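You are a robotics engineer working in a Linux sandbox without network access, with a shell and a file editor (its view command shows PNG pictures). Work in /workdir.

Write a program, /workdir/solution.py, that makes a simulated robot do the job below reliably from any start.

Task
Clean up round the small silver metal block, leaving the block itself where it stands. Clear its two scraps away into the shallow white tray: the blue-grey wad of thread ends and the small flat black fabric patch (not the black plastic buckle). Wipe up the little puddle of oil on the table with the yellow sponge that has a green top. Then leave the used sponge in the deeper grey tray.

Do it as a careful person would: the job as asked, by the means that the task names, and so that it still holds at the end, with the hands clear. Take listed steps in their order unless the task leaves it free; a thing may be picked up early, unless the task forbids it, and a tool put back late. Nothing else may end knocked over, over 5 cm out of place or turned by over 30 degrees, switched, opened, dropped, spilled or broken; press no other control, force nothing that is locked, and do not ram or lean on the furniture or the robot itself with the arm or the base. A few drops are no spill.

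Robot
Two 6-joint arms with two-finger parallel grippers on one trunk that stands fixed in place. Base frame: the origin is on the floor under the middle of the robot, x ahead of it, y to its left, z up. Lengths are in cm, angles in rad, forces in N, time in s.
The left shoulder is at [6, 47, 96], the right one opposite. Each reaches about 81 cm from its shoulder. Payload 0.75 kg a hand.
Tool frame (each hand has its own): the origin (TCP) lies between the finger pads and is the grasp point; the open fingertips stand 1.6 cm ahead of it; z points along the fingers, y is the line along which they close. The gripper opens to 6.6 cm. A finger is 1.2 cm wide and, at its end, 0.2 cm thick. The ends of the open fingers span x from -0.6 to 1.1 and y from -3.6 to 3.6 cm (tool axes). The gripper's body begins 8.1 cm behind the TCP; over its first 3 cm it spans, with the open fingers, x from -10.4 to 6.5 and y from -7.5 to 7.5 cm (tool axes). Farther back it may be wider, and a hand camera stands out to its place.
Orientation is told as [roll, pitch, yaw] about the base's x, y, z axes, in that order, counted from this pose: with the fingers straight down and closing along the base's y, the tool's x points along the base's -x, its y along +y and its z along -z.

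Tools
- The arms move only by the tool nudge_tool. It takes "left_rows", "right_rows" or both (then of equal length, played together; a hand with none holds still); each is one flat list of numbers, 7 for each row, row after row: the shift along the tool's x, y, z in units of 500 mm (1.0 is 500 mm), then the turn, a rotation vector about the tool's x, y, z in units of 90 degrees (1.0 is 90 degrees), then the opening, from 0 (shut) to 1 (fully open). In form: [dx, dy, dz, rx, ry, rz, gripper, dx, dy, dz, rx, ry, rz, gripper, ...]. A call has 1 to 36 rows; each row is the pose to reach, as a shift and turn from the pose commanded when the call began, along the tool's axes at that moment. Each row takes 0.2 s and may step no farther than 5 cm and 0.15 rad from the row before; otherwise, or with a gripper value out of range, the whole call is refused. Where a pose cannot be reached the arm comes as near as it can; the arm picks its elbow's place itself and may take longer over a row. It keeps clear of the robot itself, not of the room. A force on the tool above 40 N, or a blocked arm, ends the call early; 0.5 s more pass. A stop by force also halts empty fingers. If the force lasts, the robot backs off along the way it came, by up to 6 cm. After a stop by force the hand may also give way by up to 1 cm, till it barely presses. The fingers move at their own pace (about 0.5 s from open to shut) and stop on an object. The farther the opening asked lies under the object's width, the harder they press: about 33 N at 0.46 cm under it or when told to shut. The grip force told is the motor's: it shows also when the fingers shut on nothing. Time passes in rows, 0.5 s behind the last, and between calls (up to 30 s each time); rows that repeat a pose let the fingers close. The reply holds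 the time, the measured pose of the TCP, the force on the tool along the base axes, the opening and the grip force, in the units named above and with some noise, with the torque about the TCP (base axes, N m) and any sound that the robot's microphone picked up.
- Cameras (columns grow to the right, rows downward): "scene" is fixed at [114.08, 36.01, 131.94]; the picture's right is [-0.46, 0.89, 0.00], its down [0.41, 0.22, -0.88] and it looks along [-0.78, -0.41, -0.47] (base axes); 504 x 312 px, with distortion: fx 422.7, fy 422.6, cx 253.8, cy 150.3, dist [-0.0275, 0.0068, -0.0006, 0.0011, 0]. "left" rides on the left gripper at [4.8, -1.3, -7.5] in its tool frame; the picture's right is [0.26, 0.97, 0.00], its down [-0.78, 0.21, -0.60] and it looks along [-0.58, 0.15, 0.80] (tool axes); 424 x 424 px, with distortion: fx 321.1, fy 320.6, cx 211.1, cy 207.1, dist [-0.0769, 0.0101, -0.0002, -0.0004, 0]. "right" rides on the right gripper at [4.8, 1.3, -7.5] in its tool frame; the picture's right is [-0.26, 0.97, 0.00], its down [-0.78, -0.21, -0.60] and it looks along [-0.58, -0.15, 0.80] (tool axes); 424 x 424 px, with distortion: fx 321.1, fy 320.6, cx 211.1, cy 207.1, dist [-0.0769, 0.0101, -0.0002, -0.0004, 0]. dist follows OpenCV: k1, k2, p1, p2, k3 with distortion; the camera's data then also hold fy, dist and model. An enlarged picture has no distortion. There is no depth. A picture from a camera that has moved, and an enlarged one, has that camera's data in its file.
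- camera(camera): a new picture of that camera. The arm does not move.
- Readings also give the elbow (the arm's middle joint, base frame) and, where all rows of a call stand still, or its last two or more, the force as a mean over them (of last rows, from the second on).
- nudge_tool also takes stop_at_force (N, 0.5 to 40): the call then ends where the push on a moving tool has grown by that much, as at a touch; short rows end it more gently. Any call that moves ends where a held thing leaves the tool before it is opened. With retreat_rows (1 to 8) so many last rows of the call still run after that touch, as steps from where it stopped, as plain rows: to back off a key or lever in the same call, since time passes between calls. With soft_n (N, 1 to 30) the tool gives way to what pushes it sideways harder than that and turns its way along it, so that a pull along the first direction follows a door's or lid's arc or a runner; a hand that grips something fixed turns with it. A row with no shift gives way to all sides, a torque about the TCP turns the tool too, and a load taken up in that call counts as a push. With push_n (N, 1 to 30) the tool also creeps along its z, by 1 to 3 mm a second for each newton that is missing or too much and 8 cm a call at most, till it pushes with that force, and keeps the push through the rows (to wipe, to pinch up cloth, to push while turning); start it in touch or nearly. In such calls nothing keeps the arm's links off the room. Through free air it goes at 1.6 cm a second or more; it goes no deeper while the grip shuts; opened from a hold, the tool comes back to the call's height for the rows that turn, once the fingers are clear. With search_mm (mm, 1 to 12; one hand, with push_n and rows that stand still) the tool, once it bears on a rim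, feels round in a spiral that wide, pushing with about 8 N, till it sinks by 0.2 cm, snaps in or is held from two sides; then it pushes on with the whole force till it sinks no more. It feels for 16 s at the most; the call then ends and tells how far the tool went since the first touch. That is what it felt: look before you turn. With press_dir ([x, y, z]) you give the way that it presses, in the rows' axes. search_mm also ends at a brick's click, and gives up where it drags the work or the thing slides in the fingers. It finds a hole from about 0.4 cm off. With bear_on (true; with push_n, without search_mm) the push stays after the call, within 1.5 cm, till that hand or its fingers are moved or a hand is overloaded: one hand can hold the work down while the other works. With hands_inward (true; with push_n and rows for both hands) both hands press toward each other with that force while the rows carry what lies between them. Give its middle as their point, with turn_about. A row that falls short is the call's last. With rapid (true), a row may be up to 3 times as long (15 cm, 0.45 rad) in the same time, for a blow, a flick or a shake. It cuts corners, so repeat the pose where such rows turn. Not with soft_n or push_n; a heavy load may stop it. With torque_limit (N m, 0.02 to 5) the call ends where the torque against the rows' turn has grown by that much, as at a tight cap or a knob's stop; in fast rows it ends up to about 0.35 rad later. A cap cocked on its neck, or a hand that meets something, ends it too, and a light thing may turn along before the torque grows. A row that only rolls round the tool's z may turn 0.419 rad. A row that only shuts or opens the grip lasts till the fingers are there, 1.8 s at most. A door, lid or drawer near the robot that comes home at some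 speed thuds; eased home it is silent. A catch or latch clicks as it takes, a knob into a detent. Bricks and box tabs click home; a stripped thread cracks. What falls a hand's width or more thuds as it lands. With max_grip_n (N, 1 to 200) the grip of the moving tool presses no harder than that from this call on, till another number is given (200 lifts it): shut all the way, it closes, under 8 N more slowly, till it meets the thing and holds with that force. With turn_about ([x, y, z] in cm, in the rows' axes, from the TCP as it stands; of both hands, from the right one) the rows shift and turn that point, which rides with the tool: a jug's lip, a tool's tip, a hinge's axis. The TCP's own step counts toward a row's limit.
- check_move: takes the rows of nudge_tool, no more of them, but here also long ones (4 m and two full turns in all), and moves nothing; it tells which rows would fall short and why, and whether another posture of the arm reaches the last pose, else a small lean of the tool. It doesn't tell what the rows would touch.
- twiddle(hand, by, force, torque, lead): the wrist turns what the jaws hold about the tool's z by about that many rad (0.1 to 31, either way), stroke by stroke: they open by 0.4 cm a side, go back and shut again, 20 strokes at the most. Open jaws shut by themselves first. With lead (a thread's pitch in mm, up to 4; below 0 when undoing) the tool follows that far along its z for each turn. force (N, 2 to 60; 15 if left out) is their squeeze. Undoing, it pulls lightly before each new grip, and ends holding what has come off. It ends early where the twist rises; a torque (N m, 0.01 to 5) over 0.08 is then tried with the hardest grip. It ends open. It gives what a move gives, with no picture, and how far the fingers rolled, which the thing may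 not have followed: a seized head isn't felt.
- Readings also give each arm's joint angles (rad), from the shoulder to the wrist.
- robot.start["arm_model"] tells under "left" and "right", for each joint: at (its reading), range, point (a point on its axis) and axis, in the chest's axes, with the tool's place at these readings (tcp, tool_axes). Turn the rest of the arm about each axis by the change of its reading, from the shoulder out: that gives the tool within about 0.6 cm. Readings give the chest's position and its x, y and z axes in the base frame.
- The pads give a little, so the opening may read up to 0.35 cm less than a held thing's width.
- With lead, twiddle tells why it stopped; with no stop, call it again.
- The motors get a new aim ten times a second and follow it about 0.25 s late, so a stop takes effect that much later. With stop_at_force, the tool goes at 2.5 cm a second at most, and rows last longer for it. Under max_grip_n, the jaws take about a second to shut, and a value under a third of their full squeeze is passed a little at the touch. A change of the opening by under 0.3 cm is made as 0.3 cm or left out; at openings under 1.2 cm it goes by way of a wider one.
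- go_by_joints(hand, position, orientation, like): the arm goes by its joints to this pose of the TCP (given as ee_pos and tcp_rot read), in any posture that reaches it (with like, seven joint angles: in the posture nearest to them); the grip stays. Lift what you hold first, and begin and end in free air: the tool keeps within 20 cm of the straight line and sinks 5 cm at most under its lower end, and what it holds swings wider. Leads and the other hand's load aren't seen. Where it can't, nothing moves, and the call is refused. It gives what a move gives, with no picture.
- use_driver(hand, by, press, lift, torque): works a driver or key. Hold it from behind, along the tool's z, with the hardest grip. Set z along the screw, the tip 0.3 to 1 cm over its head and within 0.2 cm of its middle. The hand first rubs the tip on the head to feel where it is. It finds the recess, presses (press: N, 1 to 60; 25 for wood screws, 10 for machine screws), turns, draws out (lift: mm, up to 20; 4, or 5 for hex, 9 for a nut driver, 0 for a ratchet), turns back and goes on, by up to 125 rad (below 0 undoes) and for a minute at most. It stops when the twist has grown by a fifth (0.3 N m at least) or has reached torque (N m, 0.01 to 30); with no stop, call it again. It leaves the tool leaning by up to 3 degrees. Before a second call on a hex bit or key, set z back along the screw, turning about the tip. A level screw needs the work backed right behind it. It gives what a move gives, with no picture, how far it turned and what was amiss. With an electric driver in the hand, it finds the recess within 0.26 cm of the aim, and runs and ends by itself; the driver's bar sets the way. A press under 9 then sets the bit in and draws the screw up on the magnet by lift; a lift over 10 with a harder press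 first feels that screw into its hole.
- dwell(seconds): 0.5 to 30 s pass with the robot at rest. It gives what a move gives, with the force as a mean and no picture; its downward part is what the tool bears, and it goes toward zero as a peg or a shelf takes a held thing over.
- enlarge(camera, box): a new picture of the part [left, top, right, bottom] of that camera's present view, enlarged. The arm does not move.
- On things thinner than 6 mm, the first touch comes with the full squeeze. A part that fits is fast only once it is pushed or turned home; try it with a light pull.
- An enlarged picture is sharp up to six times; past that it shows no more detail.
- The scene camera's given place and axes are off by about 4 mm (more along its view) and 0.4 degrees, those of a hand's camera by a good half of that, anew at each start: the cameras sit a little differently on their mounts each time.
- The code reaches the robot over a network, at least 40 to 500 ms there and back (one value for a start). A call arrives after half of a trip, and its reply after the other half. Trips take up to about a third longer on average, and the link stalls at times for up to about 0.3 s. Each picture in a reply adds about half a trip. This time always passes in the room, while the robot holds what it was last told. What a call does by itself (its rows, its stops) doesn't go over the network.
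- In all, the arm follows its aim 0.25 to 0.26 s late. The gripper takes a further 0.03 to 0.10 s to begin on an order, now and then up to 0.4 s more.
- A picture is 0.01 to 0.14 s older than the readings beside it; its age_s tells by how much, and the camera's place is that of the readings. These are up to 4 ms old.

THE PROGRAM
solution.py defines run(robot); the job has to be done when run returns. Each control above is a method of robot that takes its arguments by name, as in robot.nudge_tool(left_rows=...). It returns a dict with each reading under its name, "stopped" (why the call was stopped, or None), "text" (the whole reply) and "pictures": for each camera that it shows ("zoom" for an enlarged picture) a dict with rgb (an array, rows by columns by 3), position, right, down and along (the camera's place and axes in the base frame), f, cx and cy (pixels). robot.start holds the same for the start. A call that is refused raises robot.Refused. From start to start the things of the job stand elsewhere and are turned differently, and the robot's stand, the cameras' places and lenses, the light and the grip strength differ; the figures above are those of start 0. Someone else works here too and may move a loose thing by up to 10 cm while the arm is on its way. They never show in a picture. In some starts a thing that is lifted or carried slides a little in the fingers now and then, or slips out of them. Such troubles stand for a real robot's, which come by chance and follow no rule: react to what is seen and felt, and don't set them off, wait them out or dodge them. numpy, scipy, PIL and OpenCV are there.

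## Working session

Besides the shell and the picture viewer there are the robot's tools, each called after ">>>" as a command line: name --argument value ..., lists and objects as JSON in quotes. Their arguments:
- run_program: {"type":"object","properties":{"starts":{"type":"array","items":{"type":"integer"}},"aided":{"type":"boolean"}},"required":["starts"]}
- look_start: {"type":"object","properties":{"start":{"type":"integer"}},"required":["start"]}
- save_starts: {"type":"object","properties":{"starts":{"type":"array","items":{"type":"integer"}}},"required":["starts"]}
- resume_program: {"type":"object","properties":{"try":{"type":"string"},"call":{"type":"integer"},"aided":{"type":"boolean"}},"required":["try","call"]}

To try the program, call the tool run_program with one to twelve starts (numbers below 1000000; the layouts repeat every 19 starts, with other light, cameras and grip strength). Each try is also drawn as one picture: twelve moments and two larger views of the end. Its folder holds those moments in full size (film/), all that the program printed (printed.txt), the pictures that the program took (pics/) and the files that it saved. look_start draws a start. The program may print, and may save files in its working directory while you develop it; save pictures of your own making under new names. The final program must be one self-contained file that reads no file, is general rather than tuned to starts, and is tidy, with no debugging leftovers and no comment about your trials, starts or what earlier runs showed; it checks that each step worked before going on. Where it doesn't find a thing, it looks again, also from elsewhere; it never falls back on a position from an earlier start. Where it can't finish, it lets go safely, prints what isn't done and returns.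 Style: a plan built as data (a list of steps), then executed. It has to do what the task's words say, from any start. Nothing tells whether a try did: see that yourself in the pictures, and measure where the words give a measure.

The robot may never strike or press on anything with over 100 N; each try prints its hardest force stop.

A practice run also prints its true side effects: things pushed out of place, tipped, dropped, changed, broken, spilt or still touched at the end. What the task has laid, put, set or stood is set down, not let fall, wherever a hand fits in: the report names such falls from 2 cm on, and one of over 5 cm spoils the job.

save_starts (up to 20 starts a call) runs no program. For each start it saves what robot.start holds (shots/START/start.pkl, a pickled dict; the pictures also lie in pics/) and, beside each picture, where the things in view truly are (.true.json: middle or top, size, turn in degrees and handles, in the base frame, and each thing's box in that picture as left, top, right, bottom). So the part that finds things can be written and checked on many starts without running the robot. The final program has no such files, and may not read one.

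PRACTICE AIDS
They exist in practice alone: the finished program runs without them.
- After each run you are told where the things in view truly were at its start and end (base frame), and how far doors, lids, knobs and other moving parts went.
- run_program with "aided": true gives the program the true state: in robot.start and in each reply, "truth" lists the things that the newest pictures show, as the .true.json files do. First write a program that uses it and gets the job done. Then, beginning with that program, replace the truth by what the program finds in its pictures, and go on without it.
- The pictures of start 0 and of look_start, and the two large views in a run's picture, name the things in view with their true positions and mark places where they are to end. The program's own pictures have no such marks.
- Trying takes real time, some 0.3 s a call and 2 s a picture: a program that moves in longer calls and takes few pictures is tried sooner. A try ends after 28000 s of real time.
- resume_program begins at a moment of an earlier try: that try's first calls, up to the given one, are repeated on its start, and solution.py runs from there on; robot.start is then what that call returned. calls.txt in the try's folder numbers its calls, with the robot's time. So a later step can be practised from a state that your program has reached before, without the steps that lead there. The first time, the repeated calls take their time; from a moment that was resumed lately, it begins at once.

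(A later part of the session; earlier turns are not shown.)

```bash
cd /workdir && cat src/a_head.py src/b_things.py src/c_shot.py
```

```text
"""Clear two scraps off a metal block, wipe up a puddle of oil and put the sponge away.

The things are found by fitting their outlines in the pictures.  One Kalman filter holds their places
together with the errors of the cameras and of the arms' readings, so that every look through a hand's
camera also tells where that hand truly is.  Lengths are in cm and angles in rad, in the base frame.
"""
from collections import namedtuple

import cv2
import numpy as np
from scipy.spatial.transform import Rotation

DEG = np.pi / 180
UP = np.array([0.0, 0.0, 1.0])
TABLE = 80.0                                # height of the table top
WORK_AREA = ((38.0, 82.0), (-52.0, 48.0))   # the part of it that is searched, in x and y
TRAY_FLOOR = 0.3
OPEN = 6.6                                  # widest opening of a gripper


class Trouble(Exception):
    """A step did not work out."""


# ---------------------------------------------------------------- geometry

def turn(rotvec):
    return Rotation.from_rotvec(rotvec).as_matrix()


def turn_between(start, end):
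    return Rotation.from_matrix(end @ start.T).as_rotvec()


def wrap(angle, period=2 * np.pi):
    return (angle + period / 2) % period - period / 2


def heading(angle):
    return np.array([np.cos(angle), np.sin(angle), 0.0])


def skew(v):
    return np.cross(np.eye(3), v)


def ring(length, width, radius, z):
    """Points round a rectangle with rounded corners."""
    points = []
    for k, (sx, sy) in enumerate([(1, 1), (-1, 1), (-1, -1), (1, -1)]):
        for angle in np.linspace(k, k + 1, 5) * np.pi / 2:
            points.append([sx * (length / 2 - radius), sy * (width / 2 - radius), z] + radius * heading(angle))
    return np.array(points)


def slab(length, width, bottom, top, radius, bevel):
    """Points on a box with rounded corners and edges."""
    rings = []
    for angle in np.linspace(0, np.pi / 2, 5):
        inset, rise = bevel * (1 - np.cos(angle)), bevel * (1 - np.sin(angle))
        rings += [ring(length - 2 * inset, width - 2 * inset, max(radius - inset, 0.01), z)
                  for z in (bottom + rise, top - rise)]
    return np.vstack(rings)


def placed(points, pose):
    """A thing's own points in the base frame; a pose is x, y, height of the underside, yaw."""
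    return points @ turn(pose[3] * UP).T + pose[:3]


def outside(points, pose, size):
    """How far points lie outside the footprint of a thing; below zero inside it."""
    local = np.abs(((np.asarray(points)[..., :3] - pose[:3]) @ turn(pose[3] * UP))[..., :2]) - np.array(size[:2]) / 2
    return np.linalg.norm(np.maximum(local, 0), axis=-1) + np.minimum(local.max(-1), 0)


# ---------------------------------------------------------------- how the things look

# Ranges of log brightness, log red/green and log blue/green, each counted from the table's.
COLOURS = {
    'white': ((-0.35, 0.50), (0.01, 0.08), (-0.16, -0.05)),
    'grey': ((-0.90, -0.12), (-0.02, 0.03), (-0.07, 0.00)),
    'silver': ((-0.60, 0.25), (-0.02, 0.05), (-0.10, -0.01)),
    'black': ((-4.00, -1.00), (-0.05, 0.06), (-0.12, 0.03)),
    'blue': ((-1.50, -0.30), (-0.07, 0.01), (0.07, 0.30)),
    'green': ((-1.60, -0.10), (-0.70, -0.14), (-0.70, -0.14)),
    'yellow': ((-1.30, -0.10), (0.05, 0.25), (-1.30, -0.42)),
    'oil': ((-0.55, -0.02), (-0.04, 0.05), (-0.36, -0.12)),
}
COLOUR_SLACK = (0.1, 0.02, 0.02)

# An edge is the outline of some points, inside which a mix of red, green and blue is higher than outside.
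# Its side is +1 where only the part facing the camera shows, -1 for the far part and 0 for all of it.
Edge = namedtuple('Edge', 'points mix side')
Kind = namedtuple('Kind', 'size body edges colour spots hidden_by slack')
BRIGHT, DARK = (1.5, 1.0, 0.0), (-1.5, -1.0, 0.0)


def solid(size, radius, bevel, mix, colour, hidden_by, slack):
    body = slab(size[0], size[1], 0, size[2], radius, bevel)
    spots = ring(size[0] * 0.6, size[1] * 0.6, size[1] * 0.25, size[2])
    return Kind(size, body, [Edge(body, mix, 0)], colour, spots, hidden_by, slack)


def tray(size, mix, colour):
    kind = solid(size, 1.0, 0.2, mix, colour, ('black', 'blue', 'green', 'yellow'), 0.12)
    rim = [Edge(ring(size[0] - 0.15, size[1] - 0.15, 1.0, size[2] - 0.1), BRIGHT, 1),
           Edge(ring(size[0] - 0.7, size[1] - 0.7, 0.7, size[2] - 0.1), DARK, -1)]
    return kind._replace(edges=rim + (kind.edges if mix else []))


def sponge():
    kind = solid((9.5, 6.5, 3.2), 0.8, 0.2, (0.0, 2.0, -2.6), 'green', (), 0.05)
    return kind._replace(edges=kind.edges + [Edge(slab(9.5, 6.5, 2.35, 3.2, 0.8, 0.2), (-2.6, 2.0, 0.0), 1)])


def block():
    kind = solid((12.0, 7.0, 2.2), 0.4, 0.3, BRIGHT, 'silver', ('black', 'blue', 'green'), 0.08)
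    return kind._replace(edges=[Edge(ring(11.7, 6.7, 0.3, 2.1), (3.0, 0.0, -0.8), 0)], spots=ring(11, 6, 0.3, 2.2))


KINDS = {
    'sponge': sponge(),
    'block': block(),
    'white tray': tray((19.0, 15.0, 1.8), (8.0, 0.0, -6.5), 'white'),
    'grey tray': tray((16.0, 13.0, 3.5), None, 'grey'),
    'wad': solid((7.0, 5.0, 3.0), 1.5, 1.33, (-0.8, -0.8, 0.0), 'blue', (), 0.08),
    'patch': solid((5.0, 4.0, 0.6), 0.2, 0.2, (-0.3, -0.3, -0.3), 'black', ('blue',), 0.04),
}
SQUEEZED_WAD = solid((7.0, 4.9, 3.0), 0.3, 0.25, (-0.8, -0.8, 0.0), 'blue', (), 0.15)


# ---------------------------------------------------------------- pictures

# What a fit tells: the thing's shift and turn from a pose, their covariance, and how much of it matched.
Sighting = namedtuple('Sighting', 'pose offset covariance quality seen')


class Shot:
    """An undistorted picture, with its colours counted from the table's, seen from a given place."""

    def __init__(self, picture, camera, position, axes):
        self.camera, self.position, self.axes = camera, position, axes
        self.focal = np.array([picture['f'], picture.get('fy', picture['f'])])
        self.centre = np.array([picture['cx'], picture['cy']])
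        rgb = picture['rgb']
        if 'dist' in picture:
            lens = np.array([[self.focal[0], 0, self.centre[0]], [0, self.focal[1], self.centre[1]], [0, 0, 1]])
            rgb = cv2.undistort(rgb, lens, np.array(picture['dist'], float))
        self.height, self.width = rgb.shape[:2]
        self.hidden = np.zeros(rgb.shape[:2], np.uint8)
        rgb = rgb.astype(np.float32)
        smooth = cv2.GaussianBlur(rgb, (0, 0), 1.0) + 8
        table = self.table_colour(smooth)
        self.rgb = rgb / (table - 8)
        log = np.log(smooth / table)
        self.tones = np.dstack([log.mean(2), log[..., 0] - log[..., 1], log[..., 2] - log[..., 1]])
        self.maps = {}

    def table_colour(self, rgb):
        """The table is the bluest of the bright things in the work area."""
        area = self.covered(np.array([[x, y, TABLE] for x in np.linspace(*WORK_AREA[0], 30)
                                      for y in np.linspace(*WORK_AREA[1], 60)]))
        pixels = rgb[area > 0] if area.sum() > 500 else rgb.reshape(-1, 3)
        pixels = pixels[pixels[:, 1] > 0.65 * np.percentile(pixels[:, 1], 90)]
        blueness = pixels[:, 2] / pixels[:, 0]
        return np.median(pixels[blueness >= np.percentile(blueness, 60)], axis=0)

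    def depth(self, points):
        return (points - self.position) @ self.axes[:, 2]

    def project(self, points):
        local = (points - self.position) @ self.axes
        return self.centre + self.focal * local[..., :2] / np.maximum(local[..., 2:], 0.3)

    def scale(self, point):
        """Pixels per cm at a point."""
        return self.focal[0] / max(self.depth(point), 3.0)

    def covered(self, points):
        """Mask of the convex outline of points."""
        mask = np.zeros((self.height, self.width), np.uint8)
        points = points[self.depth(points) > 0.5]
        if len(points) > 2:
            corners = np.clip(self.project(points), -2e4, 2e4).round().astype(np.int32)
            cv2.fillConvexPoly(mask, cv2.convexHull(corners), 1)
        return mask

    def likeness(self, colour):
        if colour not in self.maps:
            low, high = np.array(COLOURS[colour], np.float32).T
            excess = (self.tones - np.clip(self.tones, low, high)) / np.float32(COLOUR_SLACK)
            self.maps[colour] = np.exp(-0.5 * (excess ** 2).sum(2))
        return self.maps[colour]

    def feature(self, mix, blur):
        key = (mix, round(blur, 1))
        if key not in self.maps:
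            self.maps[key] = cv2.GaussianBlur(self.rgb @ np.float32(mix), (0, 0), key[1])
        return self.maps[key]

    def clear(self, kind):
        """Mask of where neither the robot nor other things stand in the way of a kind of thing."""
        if kind.hidden_by not in self.maps:
            blocked = self.hidden.copy()
            for colour in kind.hidden_by:
                blocked |= cv2.morphologyEx(np.uint8(self.likeness(colour) > 0.6), cv2.MORPH_OPEN, np.ones((3, 3)))
            clear = 1 - cv2.dilate(blocked, np.ones((5, 5))).astype(np.float32)
            clear[:3] = clear[-3:] = clear[:, :3] = clear[:, -3:] = 0
            self.maps[kind.hidden_by] = clear
        return self.maps[kind.hidden_by]

    @staticmethod
    def sample(image, pixels):
        flat = np.float32(pixels).reshape(-1, pixels.shape[-2], 2)
        return cv2.remap(image, flat, None, cv2.INTER_LINEAR).reshape(pixels.shape[:-1])

    def outline(self, points, side, count):
        """Evenly spread points on the outline of a convex body, with their outward normals in the picture."""
        pixels = self.project(points)
        order = cv2.convexHull(np.float32(pixels), returnPoints=False)[:, 0]
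        order = np.append(order, order[0])
        steps = np.diff(pixels[order], axis=0)
        lengths = np.linalg.norm(steps, axis=1) + 1e-9
        ends = np.cumsum(lengths)
        at = (np.arange(count) + 0.5) / count * ends[-1]
        part = np.searchsorted(ends, at)
        rest = (ends[part] - at) / lengths[part]
        first, second = points[order[part]], points[order[part + 1]]
        share = rest * self.depth(second) / (rest * self.depth(second) + (1 - rest) * self.depth(first))
        spots = second + share[:, None] * (first - second)
        normals = steps[part, ::-1] * [1, -1] / lengths[part, None]
        keep = self.depth(spots) > 2.0
        if side:
            outward = np.cross(second - first, UP)
            outward *= np.sign(np.sum(outward * (spots - points.mean(0)), 1))[:, None]
            view = (self.position - spots) / np.linalg.norm(self.position - spots, axis=1)[:, None]
            keep &= side * np.sum(outward * view, 1) > 0.08 * np.linalg.norm(outward, axis=1)
        return spots[keep], normals[keep]

    def search(self, kind, centre, radius, step, yaws):
        """The best score (about 0 to 1) and pose of a thing on a grid of places round a centre."""
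        line = np.arange(-int(radius / step), int(radius / step) + 1) * step
        shifts = np.stack(np.meshgrid(line, line, [0.0]), -1).reshape(-1, 1, 3)
        gap = float(np.clip(0.4 * step * self.scale(centre), 1.2, 8.0))
        clear, best = self.clear(kind), (-1.0, None)
        for yaw in yaws:
            pose = np.append(centre, yaw)
            matched, seen, total = 0.0, 0.0, 0
            for edge in kind.edges:
                spots, normals = self.outline(placed(edge.points, pose), edge.side, 48)
                if len(spots):
                    pixels = self.project(spots + shifts)
                    image, weight = self.feature(edge.mix, 0.6 * gap), self.sample(clear, pixels)
                    rise = self.sample(image, pixels - gap * normals) - self.sample(image, pixels + gap * normals)
                    matched += (weight * np.tanh(rise / 0.25)).sum(1)
                    seen += weight.sum(1)
                    total += len(spots)
            pixels = self.project(placed(kind.spots, pose) + shifts)
            weight = self.sample(clear, pixels)
            colour = (weight * self.sample(self.likeness(kind.colour), pixels)).sum(1) / (weight.sum(1) + 1)
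            score = matched / (0.7 * seen + 0.3 * total + 1e-6) * (0.25 + 0.75 * colour)
            if score.max() > best[0]:
                best = (score.max(), pose + np.append(shifts[score.argmax()], 0))
        return best

    def edge_points(self, kind, position, axes, reach):
        """Points of a thing's edges, their normals and where the picture shows each; also the share in view."""
        found, total, seen = [], 0, 0
        along = np.arange(-reach - 1.5, reach + 1.6, 0.5)
        for edge in kind.edges:
            spots, normals = self.outline(edge.points @ axes.T + position, edge.side, 120)
            total += len(spots)
            if len(spots):
                keep = self.sample(self.clear(kind), self.project(spots)) > 0.9
                spots, normals = spots[keep], normals[keep]
            if not len(spots):
                continue
            seen += len(spots)
            pixels = self.project(spots)
            profile = self.sample(self.feature(edge.mix, 0.8), pixels[:, None] + along[:, None] * normals[:, None])
            rise = profile[:, :-4] - profile[:, 4:]
            peak = np.argmax(rise * np.exp(-0.5 * (along[2:-2] / reach) ** 2), 1).clip(1, rise.shape[1] - 2)
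            before, top, after = (rise[np.arange(len(spots)), peak + k] for k in (-1, 0, 1))
            fine = np.clip(0.5 * (before - after) / np.minimum(before - 2 * top + after, -1e-6), -1, 1)
            shown = pixels + (along[2:-2][peak] + 0.5 * fine)[:, None] * normals
            found.append(np.hstack([spots, normals, shown])[top > 0.08])
        found = np.vstack(found + [np.zeros((0, 7))])
        return found[:, :3], found[:, 3:5], found[:, 5:], seen, total

    def fit(self, kind, pose):
        """Fit a thing's edges in all six degrees of freedom, starting from a pose."""
        scale = self.scale(pose[:3])
        noise = np.hypot(0.4, kind.slack * scale)
        prior = np.diag(1 / np.array([3, 3, 1.0, 3 * DEG, 3 * DEG, 20 * DEG]) ** 2)
        offset = np.zeros(6)
        for span in (0.7, 0.6, 0.45, 0.3, 0.3, 0.2, 0.15, 0.15):
            reach = max(2.0, span * scale)
            position, axes = pose[:3] + offset[:3], turn(offset[3:]) @ turn(pose[3] * UP)
            spots, normals, shown, seen, total = self.edge_points(kind, position, axes, reach)
            if len(spots) < 12:
                return None
            pixels = self.project(spots)
            miss = np.sum((shown - pixels) * normals, 1)
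            slope = np.stack([np.sum((self.project(spots + 0.01 * d) - pixels) * normals, 1) / 0.01
                              for d in np.eye(3)], 1)
            slope = np.hstack([slope, np.cross(spots - position, slope)])
            change = np.zeros(6)
            for _ in range(4):
                rest = miss - slope @ change
                weight = 1 / (1 + (rest / max(noise, 0.3 * reach)) ** 2) * 16 / total / noise ** 2
                information = slope.T @ (weight[:, None] * slope)
                change = np.linalg.solve(information + prior, slope.T @ (weight * miss) - prior @ offset)
            offset = offset + change
        covariance = np.linalg.inv(information + 0.02 * prior)
        offset = covariance @ (information + prior) @ offset
        return Sighting(pose, offset, covariance, np.sum(np.abs(rest) < 2 * noise) / seen, seen / total)
```

```bash
cd /workdir && cat dev/base.py dev/fit0.py dev/t8.py dev/t10.py dev/sheet.py dev/e3.py
```

```text
import pickle, time
import numpy as np
from scipy.spatial.transform import Rotation as Rot
R0 = np.diag([-1.0, 1.0, -1.0])
def rot_of(rpy): return Rot.from_euler('xyz', rpy).as_matrix() @ R0
class B:
    def __init__(s, robot):
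        s.r = robot; s.last = robot.start; s.log = [('start', {}, robot.start)]
        s.grip = {'left': 1.0, 'right': 1.0}
    def call(s, name, **kw):
        out = getattr(s.r, name)(**kw)
        s.log.append((name, kw, out))
        if 'left_ee_pos' in out: s.last = out
        return out
    def pose(s, h): return np.array(s.last[h + '_ee_pos']), rot_of(s.last[h + '_tcp_rot'])
    def show(s, h, tag=''):
        l = s.last
        print(tag, l['time_s'], h, l[h + '_ee_pos'], l[h + '_tcp_rot'], 'F', l[h + '_wrist_force'], 'w', l[h + '_grip_width'], l[h + '_gripper_force'], l['stopped'])
    def shift(s, h, d, rv=(0, 0, 0), grip=None, step=3.0, hold=0, **kw):
        p, R = s.pose(h)
        if grip is not None: s.grip[h] = grip
        dt = R.T @ np.array(d, float); rt = R.T @ np.array(rv, float)
        n = int(max(1, np.ceil(np.linalg.norm(dt) / step), np.ceil(np.linalg.norm(rt) / 0.12)))
        rows = []
        for k in list(range(1, n + 1)) + [n] * hold:
            rows += list(dt * k / n / 50) + list(rt * k / n / (np.pi / 2)) + [s.grip[h]]
        return s.call('nudge_tool', **{h + '_rows': [float(x) for x in rows]}, **kw)
    def go(s, h, pos, rpy=(0, 0, 0), **kw):
        p, R = s.pose(h)
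        return s.shift(h, np.array(pos) - p, Rot.from_matrix(rot_of(rpy) @ R.T).as_rotvec(), **kw)
    def save(s): pickle.dump(s.log, open('log.pkl', 'wb'))
import sys,pickle
sys.path.insert(0,'/workdir/dev')
from geo import *
from scipy.optimize import least_squares
from scipy.ndimage import map_coordinates
np.set_printoptions(precision=2,suppress=True,linewidth=200)
def ring(L,W,rc,z,n=5):
    P=[]
    for k,(sx,sy) in enumerate([(1,1),(-1,1),(-1,-1),(1,-1)]):
        a=np.linspace(0,np.pi/2,n)+k*np.pi/2
        P.append(np.c_[sx*(L/2-rc)+rc*np.cos(a),sy*(W/2-rc)+rc*np.sin(a),np.full(n,z)])
    return np.vstack(P)
def slab(L,W,z0,z1,rc,b):
    P=[]
    for a in np.linspace(0,np.pi/2,5):
        i=b*(1-np.cos(a));h=b*(1-np.sin(a))
        P+=[ring(L-2*i,W-2*i,max(rc-i,.01),z0+h),ring(L-2*i,W-2*i,max(rc-i,.01),z1-h)]
    return np.vstack(P)
def superell(a,b,c,e1,e2):
    u,v=np.meshgrid(np.linspace(-np.pi/2,np.pi/2,21),np.linspace(0,2*np.pi,41))
    f=lambda x,e:np.sign(x)*np.abs(x)**e
    return np.c_[(a*f(np.cos(u),e1)*f(np.cos(v),e2)).ravel(),(b*f(np.cos(u),e1)*f(np.sin(v),e2)).ravel(),(c+c*f(np.sin(u),e1)).ravel()]
SH={'block':slab(12,7,0,2.2,.4,.3),'patch':slab(5,4,0,.6,.2,.15),'wad':slab(7,5,0,3,1.35,1.35),
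 'sponge':slab(9,6,0,3.2,.7,.3),'green':slab(9,6,2.5,3.2,.7,.3),'white':slab(19,15,0,1.8,1.0,.2),'grey':slab(13,16,0,3.5,1.0,.2)}
NM={'silica gel cassette':'block','hook patch':'patch','wad of thread ends':'wad','sponge':'sponge','drip tray':'white','empty grey tray':'grey'}
def truth(ts):
    T={}
    for t in ts:
        if t['name'] in NM and 'centre' in t:
            n=NM[t['name']]
            if n=='sponge':
                c=np.array(t['corners'])[:,:2];e=[c[k]-c[0] for k in(1,3)];e=max(e,key=np.linalg.norm)
                T[n]=T['green']=np.r_[t['centre'][:2],t['top_z']-3.2,np.arctan2(e[1],e[0])]
            else: T[n]=np.r_[t['centre'][:2],t['foot_top_z'][0],np.radians(t['yaw'])]
    return T
def place(S,p): return Rot.from_euler('z',p[3]).apply(S)+p[:3]
def fingers(c):
    g=c['rgb'].max(2)
    m=(cv2.GaussianBlur(g,(0,0),1.5)<62).astype(np.uint8)
    return m
def outline(c,R,t,P,step=4):
    if ((P-t)@R[:,2]).min()<1.5: return None
    uv=project({k:v for k,v in c.items() if k!='dist'},P,R,t)
    idx=cv2.convexHull(uv.astype(np.float32),returnPoints=False)[:,0]
    u=uv[np.r_[idx,idx[0]]];Q=P[np.r_[idx,idx[0]]]
    s=np.r_[0,np.cumsum(np.linalg.norm(np.diff(u,axis=0),axis=1))]
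    k=np.linspace(0,s[-1],int(min(200,max(12,s[-1]/step))),endpoint=False)
    X=np.c_[tuple(np.interp(k,s,Q[:,j]) for j in range(3))]
    v=project(c,X,R,t);T=np.roll(v,-1,0)-np.roll(v,1,0);N=np.c_[T[:,1],-T[:,0]];N/=np.linalg.norm(N,axis=1)[:,None]+1e-9
    if np.sum((v-v.mean(0))*N)<0:N=-N
    return X,v,N
def feat(rgb,n):
    f=rgb.astype(np.float32)
    r,g,b=f[...,0],f[...,1],f[...,2]
    if n=='sponge':return (g-b)*1.5-0.3*b
    if n=='green':return (g-r)*1.5-0.3*r
    if n in('patch','wad'):return -g
    if n=='white':return r
    return g
def search(F,v,N,k,signed=True):
    o=np.arange(-k-1,k+1.01,.5)
    p=v[:,None]+o[None,:,None]*N[:,None]
    s=map_coordinates(F,[p[...,1],p[...,0]],order=1,mode='nearest')
    g=s[:,:-4]-s[:,4:];o=o[2:-2]
    if not signed:g=np.abs(g)
    j=np.argmax(g*np.exp(-.5*(o/k)**2),1).clip(1,len(o)-2);i=np.arange(len(v))
    a,b,c=g[i,j-1],g[i,j],g[i,j+1]
    d=np.clip(.5*(a-c)/np.minimum(a-2*b+c,-1e-6),-1,1)
    return o[j]+d*.5,b
def fitcam(c,T,x0=None,names=('patch','wad','sponge','green','white','grey','block'),hand=True,ks=(12,8,5,3,3,2,2),wt=1.0):
    H,W=c['rgb'].shape[:2];rgb=cv2.GaussianBlur(c['rgb'].astype(np.float32),(0,0),.7)
    F={n:feat(rgb,n) for n in T};x=np.zeros(6) if x0 is None else x0.copy()
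    pose=lambda x:(Rot.from_rotvec(x[:3]).as_matrix()@camR(c),c['position']+x[3:])
    occ=np.zeros((H,W),np.uint8)
    if hand:
        right=hand=='right'
        for poly in ([(108,158),(118,182),(68,424),(0,424),(0,220)],[(303,106),(424,115),(424,385),(304,137)]):
            cv2.fillPoly(occ,[np.array([(u if right else 422-u,v) for u,v in poly])],1)
        occ=cv2.dilate(occ,np.ones((15,15),np.uint8))
    for k in ks:
        R,t=pose(x);O={n:outline(c,R,t,place(SH[n],T[n])) for n in T};O={n:o for n,o in O.items() if o}
        Xs,Vs,Ns,lab=[],[],[],[]
        for n in names:
            if n not in O:continue
            X,v,N=O[n];ok=(v[:,0]>3)&(v[:,0]<W-4)&(v[:,1]>3)&(v[:,1]<H-4)
            vi=np.clip(v.round().astype(int),0,[W-1,H-1]);ok&=occ[vi[:,1],vi[:,0]]==0
            for m in O:
                if m==n or {m,n}=={'green','sponge'} or (m=='block' and n in('patch','wad')):continue
                if m=='wad' or (n=='block' and m=='patch') or np.linalg.norm(T[m][:3]-t)<np.linalg.norm(T[n][:3]-t):
                    ok&=np.array([cv2.pointPolygonTest(O[m][1].astype(np.float32),tuple(map(float,q)),True)<-3 for q in v])
            if ok.sum()<3:continue
            d,s=search(F[n],v[ok],N[ok],k,n not in('block','grey','white'));g=s>10
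            Xs.append(X[ok][g]);Vs.append((v[ok]+d[:,None]*N[ok])[g]);Ns.append(N[ok][g]);lab+=[n]*g.sum()
        if not Xs:return x,None
        X,V,N=map(np.vstack,(Xs,Vs,Ns));lab=np.array(lab)
        w=np.where(np.isin(lab,['block','grey','white']),.4,1)
        res=lambda x:np.r_[w*np.sum((project(c,X,*pose(x))-V)*N,1),x[:3]*3*wt,x[3:]*.5*wt]
        s=least_squares(res,x,loss='cauchy',f_scale=max(.5,k/4));x=s.x
    r=np.sum((project(c,X,*pose(x))-V)*N,1)
    return x,dict(X=X,V=V,N=N,lab=lab,r=r,O=O)
def draw(c,info,sc=2):
    im=cv2.resize(c['rgb'],None,fx=sc,fy=sc,interpolation=cv2.INTER_CUBIC)
    if info:
        for n,o in info['O'].items():
            for p in o[1]: cv2.circle(im,tuple(np.clip((p+.5)*sc-.5,-9999,9999).round().astype(int).tolist()),1,(255,0,0),-1)
    return im
from fit0 import *
from base import rot_of,R0
def ik(p,R,h):
    w=p-20*R[:,2]-[6,47 if h=='left' else -47,96];phi=np.arctan2(w[1],w[0]);r=np.hypot(*w[:2]);d=np.linalg.norm(w);e=np.arctan2(r,w[2])
    a=e-np.arccos(np.clip((30.594**2+d*d-900)/(2*30.594*d),-1,1));b=e+np.arccos(np.clip((900+d*d-30.594**2)/(60*d),-1,1))
    E=Rot.from_matrix(Rot.from_euler('ZY',[phi,b]).as_matrix().T@R).as_euler('ZYZ')
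    return np.r_[phi,a,b-a,E]
if __name__=='__main__':
  np.set_printoptions(precision=0)
  for run,h,top in (('003_start7','right',40),('004_start7','right',15)):
    L=pickle.load(open(f'runs/{run}/log.pkl','rb'));p=np.array(L[0][2][h+'_ee_pos']);R=rot_of(L[0][2][h+'_tcp_rot']);qp=qcp=ik(p,R,h);print(qp*1000,L[0][2][h+'_joint angles'])
    for n,kw,o in L[1:top]:
        if h+'_rows' not in kw:continue
        r=np.array(kw[h+'_rows'][-7:]);p=p+R@r[:3]*50;R=R@Rot.from_rotvec(r[3:6]*np.pi/2).as_matrix()
        qc=ik(p,R,h);q=ik(np.array(o[h+'_ee_pos']),rot_of(o[h+'_tcp_rot']),h)
        print('dcmd',(qc-qcp)*1000,'dq',(q-qp)*1000,'lag',(qc-q)*1000);qp=q;qcp=qc
import sys,json,pickle,time
exec(''.join(open(f'/workdir/src/{n}.py').read() for n in('a_head','b_things','c_shot')))
from fit0 import truth,camR
from sheet import sheet
np.set_printoptions(precision=2,suppress=True,linewidth=200)
NM={'white tray':'white','grey tray':'grey'}
for i in range(int(sys.argv[1]),int(sys.argv[2])):
    d=pickle.load(open(f'shots/{i}/start.pkl','rb'));c=d['pictures']['scene']
    T=truth(sum([json.load(open(f'shots/{j}/pics/000_{k}.true.json'))['things'] for j in (i,) for k in('scene','left','right')],[]))
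    T.setdefault('block',T['wad']-[2.8,0,2.2,0]);T.setdefault('patch',T['wad']-[6.3,0,0,0]);T['grey'][3]+=np.pi/2
    s=Shot(c,'scene',c['position'],camR(c));t0=time.time();out=''
    for n,k in KINDS.items():
        z=82.2 if n in('wad','patch') else 80
        C=[s.search(k,np.array([x,y,z]),7.5,.75 if k.size[0]<13 else 1.,np.arange(0,180,15 if k.size[0]<10 else 7.5)*DEG) for x in(45.5,60,74.5) for y in np.arange(-45,45,14.3)]
        C.sort(key=lambda c:-c[0]);b=C[0];sec=next(c for c in C if np.linalg.norm(c[1][:2]-b[1][:2])>5)
        g=T.get(NM.get(n,n));e=np.linalg.norm(b[1][:2]-g[:2]) if g is not None else np.nan;ey=wrap(b[1][3]-g[3],np.pi)/DEG if g is not None else np.nan
        out+=f'{n[:5]} {b[0]:.2f}/{sec[0]:.2f} {e:.1f} {ey:3.0f}{"!!" if e>2.5 or abs(ey)>16 else "  "}| '
    print(i,out,round(time.time()-t0,1))
import sys
from PIL import Image, ImageDraw
def sheet(files,out,cols=3,scale=1.0):
    ims=[Image.open(f).convert('RGB') if isinstance(f,str) else Image.fromarray(f) for f in files]
    ims=[i.resize((int(i.width*scale),int(i.height*scale)),Image.LANCZOS) for i in ims]
    w=max(i.width for i in ims);h=max(i.height for i in ims)
    W=Image.new('RGB',(w*min(cols,len(ims)),h*((len(ims)+cols-1)//cols)))
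    for j,i in enumerate(ims):
        W.paste(i,(w*(j%cols),h*(j//cols)))
        ImageDraw.Draw(W).text((w*(j%cols)+3,h*(j//cols)+2),files[j].split('/')[-1] if isinstance(files[j],str) else str(j),fill=(255,0,0))
    W.save(out)
if __name__=='__main__':
    sheet(sys.argv[4:],sys.argv[1],int(sys.argv[2]),float(sys.argv[3]))
def ori(az, tilt, roll=0):
    return (Rot.from_euler('z', az, degrees=True) * Rot.from_euler('y', -tilt, degrees=True) * Rot.from_euler('x', roll, degrees=True)).as_matrix() @ R0
OFF = {'right': np.radians([-0.15, 0.27, -0.12, -0.53, 0.66, -2.38]), 'left': np.radians([-0.62, -0.17, 0.04, 1.45, 1.14, -0.87])}
def fk(am, q):
    R = np.eye(3); t = np.zeros(3); ax = []; pt = []
    for j in (0, 1, 3, 4, 5, 6):
        a = np.array(am['axis'][j]); a /= np.linalg.norm(a); p = np.array(am['point'][j])
        ax.append(R @ a); pt.append(R @ p + t)
        r = Rot.from_rotvec(a * (q[j] - am['at'][j])).as_matrix(); t = t + R @ (p - r @ p); R = R @ r
    return np.array(ax), np.array(pt) + [0, 0, 96]
class C(B):
    def true(s, h):
        p, R = s.pose(h); ax, pt = fk(s.r.start['arm_model'][h], s.last[h + '_joint angles'])
        return p + np.cross(ax, p - pt).T @ OFF[h], Rot.from_rotvec(ax.T @ OFF[h]).as_matrix() @ R
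    def to(s, h, pos, Rg, n=3, tol=0.12, **kw):
        for k in range(n):
            p, R = s.true(h); d = np.array(pos) - p; rv = Rot.from_matrix(Rg @ R.T).as_rotvec()
            if k and np.linalg.norm(d) < tol: break
            s.shift(h, d, rv, hold=1, **kw)
        s.say(h, 'to %s' % (pos,))
    def say(s, h, tag):
        l = s.last; print(len(s.log) - 1, tag, np.round(s.true(h)[0], 2), 'F', l[h + '_wrist_force'], 'w', l[h + '_grip_width'], l[h + '_gripper_force'], l['stopped'], [v for k, v in l.items() if 'reach' in k or 'sound' in k])
    def see(s, h, name):
        s.call('camera', camera=h)
        o = s.call('enlarge', camera='scene', box=[60, 120, 330, 300])
        print('   ', [{k: v for k, v in t.items() if k != 'size'} for t in o['truth'] if name in t['name']])
def run(robot):
    b = C(robot); h = 'right'
    try:
        R = ori(0, 45)
        b.to(h, [55, -9, 96], R, 1); b.to(h, [63.5, -9, 88], R); b.to(h, [64, -9, 86], R, 1); b.to(h, [64, -9, 84.6], R); b.see(h, 'wad')
        b.shift(h, [0, 0, 0], grip=0, max_grip_n=12); b.say(h, 'shut'); b.see(h, 'wad')
        b.to(h, [62, -9, 91], R, 1); b.see(h, 'wad')
        R = ori(30, 45)
        b.to(h, [50, -25, 89], R, 2); b.see(h, 'wad')
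        b.to(h, [50, -25, 84], R, 2)
        for k in range(8):
            b.shift(h, [0, 0, -0.35], hold=2); b.say(h, 'down')
        b.see(h, 'wad')
        b.shift(h, [0, 0, 0], grip=0.92); b.say(h, 'open')
        b.to(h, [49, -25.5, 91], R, 1); b.see(h, 'wad')
        R = ori(0, 30)
        b.to(h, [57, -9, 90], R, 1, grip=0.85); b.to(h, [58, -9, 86], R); b.see(h, 'patch')
        b.to(h, [58, -9, 85], R)
        for k in range(7):
            b.shift(h, [0, 0, -0.25], hold=2); b.say(h, 'down')
        b.see(h, 'patch')
        b.shift(h, [0, 0, 0], grip=0, max_grip_n=12); b.say(h, 'shut'); b.see(h, 'patch')
        b.to(h, [56, -9, 91], R, 1); b.see(h, 'patch')
        R = ori(0, 30)
        b.to(h, [46, -32, 89], R, 2); b.to(h, [46, -32, 83.5], R, 2)
        for k in range(7):
            b.shift(h, [0, 0, -0.3], hold=2); b.say(h, 'down')
        b.shift(h, [0, 0, 0], grip=0.8); b.say(h, 'open')
        b.to(h, [45, -32, 92], R, 1); b.see(h, 'patch')
        R = ori(26.6, 45)
        b.to(h, [43, -7.6, 90], R, 2, grip=1); b.to(h, [44.7, -6.75, 86.5], R); b.see(h, 'sponge')
    finally:
        b.save()
```

```bash
cd /workdir && cat dev/t11.py; ls pics runs/004_start7 runs/004_start7/pics runs/003_start7/pics | head -150
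```

```text
import sys,json,pickle,time
exec(''.join(open(f'/workdir/src/{n}.py').read() for n in('a_head','b_things','c_shot')))
from fit0 import camR
from base import rot_of
from sheet import sheet
np.set_printoptions(precision=2,suppress=True,linewidth=200)
ims=[]
for h in('right','left'):
    acc=[]
    for i in range(39):
        d=pickle.load(open(f'shots/{i}/start.pkl','rb'));c=d['pictures'][h]
        K=np.array([[c['f'],0,c['cx']],[0,c['fy'],c['cy']],[0,0,1]]);g=cv2.undistort(c['rgb'],K,c['dist']).max(2)
        acc.append(g<75)
        R=rot_of(d[h+'_tcp_rot']);p=np.array(d[h+'_ee_pos'])
        if i<2:print(h,(c['position']-p)@R,(R.T@camR(c)).T.round(3).tolist(),c['cx'],c['cy'])
    m=np.median(acc,0);im=cv2.cvtColor(np.uint8(255-255*np.mean(acc,0)),cv2.COLOR_GRAY2RGB);im=cv2.resize(im,None,fx=2,fy=2,interpolation=cv2.INTER_CUBIC)
    s=Shot(c,h,(c['position']-p)@R,R.T@camR(c))
    for y in(-3.6,-3.3,3.3,3.6):
        for x in(-.6,1.1):
            u=s.project(np.array([x,y,1.6]));cv2.circle(im,tuple((u*2+.5).round().astype(int).tolist()),2,(255,0,0),-1)
    ims.append(im)
    cs,_=cv2.findContours(np.uint8(cv2.GaussianBlur(np.mean(acc,0),(0,0),.7)>.6),cv2.RETR_EXTERNAL,cv2.CHAIN_APPROX_NONE)
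    for k in cs:
        if cv2.contourArea(k)>5000: print(cv2.approxPolyDP(k,2,True)[:,0].tolist())
sheet(ims,'pics/a.png',2,1)
pics:
003_start0.png
003_start7.png
a.png
left.png
right.png
scene0.png
scene1.png
scene2.png

runs/003_start7/pics:
000_left.json
000_left.png
000_right.json
000_right.png
000_scene.json
000_scene.png
001_zoom.json
001_zoom.png
002_zoom.json
002_zoom.png
003_zoom.json
003_zoom.png
007_right.json
007_right.png
010_right.json
010_right.png
014_right.json
014_right.png
018_right.json
018_right.png
021_right.json
021_right.png
025_right.json
025_right.png
028_right.json
028_right.png
032_right.json
032_right.png
036_right.json
036_right.png
039_right.json
039_right.png
043_right.json
043_right.png
047_right.json
047_right.png
051_right.json
051_right.png
054_right.json
054_right.png
058_right.json
058_right.png
061_left.json
061_left.png
065_left.json
065_left.png
069_left.json
069_left.png
073_left.json
073_left.png
076_left.json
076_left.png
080_left.json
080_left.png
084_left.json
084_left.png
087_left.json
087_left.png
091_left.json
091_left.png

runs/004_start7:
calls.txt
film
film.png
log.pkl
pics
printed.txt
solution.py

runs/004_start7/pics:
000_left.json
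000_left.png
000_right.json
000_right.png
000_scene.json
000_scene.png
011_right.json
011_right.png
012_zoom.json
012_zoom.png
015_right.json
015_right.png
016_zoom.json
016_zoom.png
018_right.json
018_right.png
019_zoom.json
019_zoom.png
023_right.json
023_right.png
024_zoom.json
024_zoom.png
038_right.json
038_right.png
039_zoom.json
039_zoom.png
042_right.json
042_right.png
043_zoom.json
043_zoom.png
050_right.json
050_right.png
051_zoom.json
051_zoom.png
064_right.json
064_right.png
066_zoom.json
066_zoom.png
069_right.json
069_right.png
070_zoom.json
070_zoom.png
072_right.json
072_right.png
073_zoom.json
073_zoom.png
090_right.json
090_right.png
092_zoom.json
092_zoom.png
097_right.json
097_right.png
098_zoom.json
098_zoom.png
```

View /workdir/start0/pics/000_scene.png

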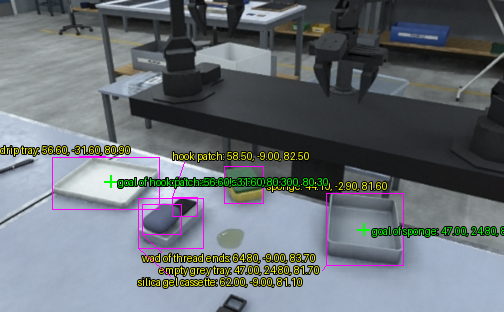

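```bash
cd /workdir && python3 dev/sheet.py pics/a.png 4 0.9 runs/004_start7/pics/0{11,15,18,23,38,42,50,64,69,72,90,97}_right.png && cat runs/004_start7/printed.txt | cut -c1-220 | tail -70
```

```text
1 to [55, -9, 96] [54.72 -9.1  95.93] F [-14.2, -15.1, -0.7] w 6.6 0.1 None []
4 to [63.5, -9, 88] [63.42 -9.16 86.99] F [17.0, 17.1, -0.8] w 6.6 0.0 None []
5 to [64, -9, 86] [63.93 -8.92 87.37] F [-20.5, -16.9, 2.3] w 6.6 0.1 None []
8 to [64, -9, 84.6] [64.03 -9.11 84.23] F [10.2, 8.8, 0.2] w 6.6 0.1 None []
    [{'name': 'wad of thread ends', 'centre': [64.8, -9.0, 83.7], 'yaw': 0.0, 'tilt': 0, 'foot_top_z': [82.2, 85.2]}]
11 shut [64.   -9.13 84.15] F [3.4, 1.9, -0.5] w 2.81 7.5 None []
    [{'name': 'wad of thread ends', 'centre': [64.7, -9.0, 83.7], 'corners': [[68.0, -7.2, 83.8], [61.5, -7.4, 83.7], [61.5, -10.7, 83.7], [68.0, -10.9, 83.8]], 'top_z': 85.2}]
14 to [62, -9, 91] [61.99 -9.04 89.13] F [22.5, 21.5, -3.4] w 2.5 9.5 None []
    [{'name': 'wad of thread ends', 'centre': [62.7, -9.0, 88.6], 'corners': [[65.9, -7.2, 88.6], [59.4, -7.4, 88.7], [59.4, -10.6, 88.3], [66.0, -10.9, 88.7]], 'top_z': 90.1}]
18 to [50, -25, 89] [ 50.05 -25.06  89.59] F [8.1, 1.3, -4.0] w 2.49 9.9 None []
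    [{'name': 'wad of thread ends', 'centre': [50.6, -24.2, 89.0], 'corners': [[52.4, -20.9, 89.2], [47.0, -24.5, 89.0], [48.8, -27.3, 88.9], [54.4, -24.0, 89.1]], 'top_z': 90.6}]
22 to [50, -25, 84] [ 50.03 -24.92  84.05] F [1.7, 1.5, 3.0] w 2.49 9.8 None []
23 down [ 49.92 -24.99  83.66] F [1.6, 1.8, 5.6] w 2.49 9.7 None []
24 down [ 49.9  -24.98  83.26] F [2.0, 1.7, 6.6] w 2.49 9.1 None []
25 down [ 49.88 -24.99  82.88] F [0.4, -0.6, 6.1] w 2.49 9.5 None []
26 down [ 49.86 -24.96  82.62] F [0.9, 0.0, 6.4] w 2.49 9.8 None []
27 down [ 49.85 -24.97  82.33] F [2.6, 1.0, 5.4] w 2.49 9.6 None []
28 down [ 49.82 -24.95  81.96] F [0.2, 1.9, 6.6] w 2.5 10.0 None []
29 down [ 49.83 -24.92  81.8 ] F [0.9, -0.5, 6.6] w 2.5 9.8 None []
30 down [ 49.93 -24.85  81.71] F [-1.7, -1.3, 9.0] w 2.5 10.2 None []
    [{'name': 'wad of thread ends', 'centre': [51.1, -24.0, 81.8], 'corners': [[52.9, -20.7, 81.9], [47.4, -24.3, 81.7], [49.1, -27.0, 81.6], [54.8, -23.8, 81.9]], 'top_z': 83.3}]
33 open [ 49.94 -24.84  81.71] F [-1.1, -0.2, 8.6] w 6.09 0.0 None []
34 to [49, -25.5, 91] [ 48.74 -25.33  85.8 ] F [8.5, 4.5, -6.3] w 6.09 0.1 None ["row 3 (row 3: the arm can't take that pose from this posture; short by 0.7 cm and 0.0 rad)"]
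    [{'name': 'wad of thread ends', 'centre': [51.0, -24.3, 81.9], 'corners': [[53.0, -21.0, 81.9], [47.2, -24.6, 81.9], [49.1, -27.7, 81.9], [54.9, -24.0, 81.9]], 'top_z': 83.3}]
37 to [57, -9, 90] [ 48.7  -25.26  85.82] F [-0.3, -2.0, -1.4] w 5.49 0.1 None ["row 1 (row 1: the arm can't take that pose from this posture; short by 2.3 cm and 0.07 rad)"]
40 to [58, -9, 86] [ 49.17 -24.64  86.49] F [-5.6, -4.8, 3.0] w 5.49 0.0 None ["row 1 (row 1: the arm can't take that pose from this posture; short by 2.4 cm and 0.07 rad)"]
    [{'name': 'hook patch', 'centre': [58.2, -9.1, 82.5], 'yaw': 0.0, 'tilt': 0, 'foot_top_z': [82.2, 82.8]}]
45 to [58, -9, 85] [ 49.39 -24.35  86.8 ] F [-8.0, -6.1, 6.4] w 5.49 0.1 None ["row 1 (row 1: the arm can't take that pose from this posture; short by 3.0 cm and 0.087 rad)"]
46 down [ 49.42 -24.25  86.68] F [-8.7, -5.0, 6.1] w 5.49 0.0 None []
47 down [ 49.4  -24.26  86.46] F [-9.9, -5.1, 4.9] w 5.49 0.0 None []
48 down [ 49.45 -24.26  86.28] F [-9.4, -4.2, 5.0] w 5.49 0.1 None []
49 down [ 49.49 -24.25  86.13] F [-9.1, -5.4, 4.9] w 5.49 0.1 None []
50 down [ 49.59 -24.24  85.9 ] F [-8.7, -4.5, 5.0] w 5.49 0.0 None []
51 down [ 49.55 -24.27  85.59] F [-8.6, -3.7, 5.2] w 5.49 0.1 None []
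52 down [ 49.59 -24.27  85.43] F [-9.1, -2.6, 6.2] w 5.49 0.1 None []
    [{'name': 'hook patch', 'centre': [58.2, -9.1, 82.5], 'yaw': 0.0, 'tilt': 0, 'foot_top_z': [82.2, 82.8]}]
55 shut [ 49.77 -24.3   85.43] F [-4.9, -2.9, 2.6] w 0.0 15.9 None []
    [{'name': 'hook patch', 'centre': [58.2, -9.1, 82.5], 'yaw': 0.0, 'tilt': 0, 'foot_top_z': [82.2, 82.8]}]
58 to [56, -9, 91] [ 49.79 -24.09  85.45] F [-8.4, -6.4, 5.8] w 0.0 15.5 None ['row 1 (row 1: joint 4 at its end (1 is at the shoulder); short by 2.5 cm and 0.07 rad)']
    [{'name': 'hook patch', 'centre': [58.2, -9.1, 82.5], 'yaw': 0.0, 'tilt': 0, 'foot_top_z': [82.2, 82.8]}]
62 to [46, -32, 89] [ 49.85 -24.04  85.49] F [-0.9, -1.1, 0.2] w 0.0 15.7 None ['row 1 (row 1: joint 4 at its end (1 is at the shoulder); short by 1.8 cm and 0.105 rad)']
64 to [46, -32, 83.5] [ 46.08 -31.95  83.6 ] F [11.3, 7.4, 0.5] w 0.0 15.8 None []
65 down [ 46.05 -32.15  83.53] F [6.8, 4.4, 4.4] w 0.0 15.6 None []
66 down [ 46.05 -32.22  83.5 ] F [3.8, 3.3, 7.3] w 0.0 15.7 None []
67 down [ 46.09 -32.2   83.49] F [3.1, 3.2, 8.3] w 0.0 15.8 None []
68 down [ 46.11 -32.18  83.39] F [2.7, 3.4, 10.5] w 0.0 15.9 None []
69 down [ 46.18 -32.16  83.16] F [2.6, 2.2, 10.4] w 0.0 16.0 None []
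70 down [ 46.21 -32.1   83.01] F [1.1, 2.1, 12.8] w 0.0 15.7 None []
71 down [ 46.31 -32.04  82.83] F [3.4, 4.0, 13.7] w 0.0 15.3 None []
72 open [ 46.26 -32.02  82.79] F [-1.4, 1.1, 10.5] w 5.29 0.2 None []
73 to [45, -32, 92] [ 44.32 -32.71  89.43] F [0.1, -1.3, -10.5] w 5.31 0.1 None []
    [{'name': 'hook patch', 'centre': [58.2, -9.1, 82.5], 'yaw': 0.0, 'tilt': 0, 'foot_top_z': [82.2, 82.8]}]
77 to [43, -7.6, 90] [42.96 -7.37 90.  ] F [-5.3, -6.5, 3.7] w 6.6 0.0 None []
78 to [44.7, -6.75, 86.5] [44.63 -6.77 86.48] F [-8.2, -10.0, 5.2] w 6.6 0.1 None []
    [{'name': 'sponge', 'centre': [47.4, -5.4, 81.6], 'yaw': -154.0, 'tilt': 0, 'foot_top_z': [80.0, 83.2]}]
```

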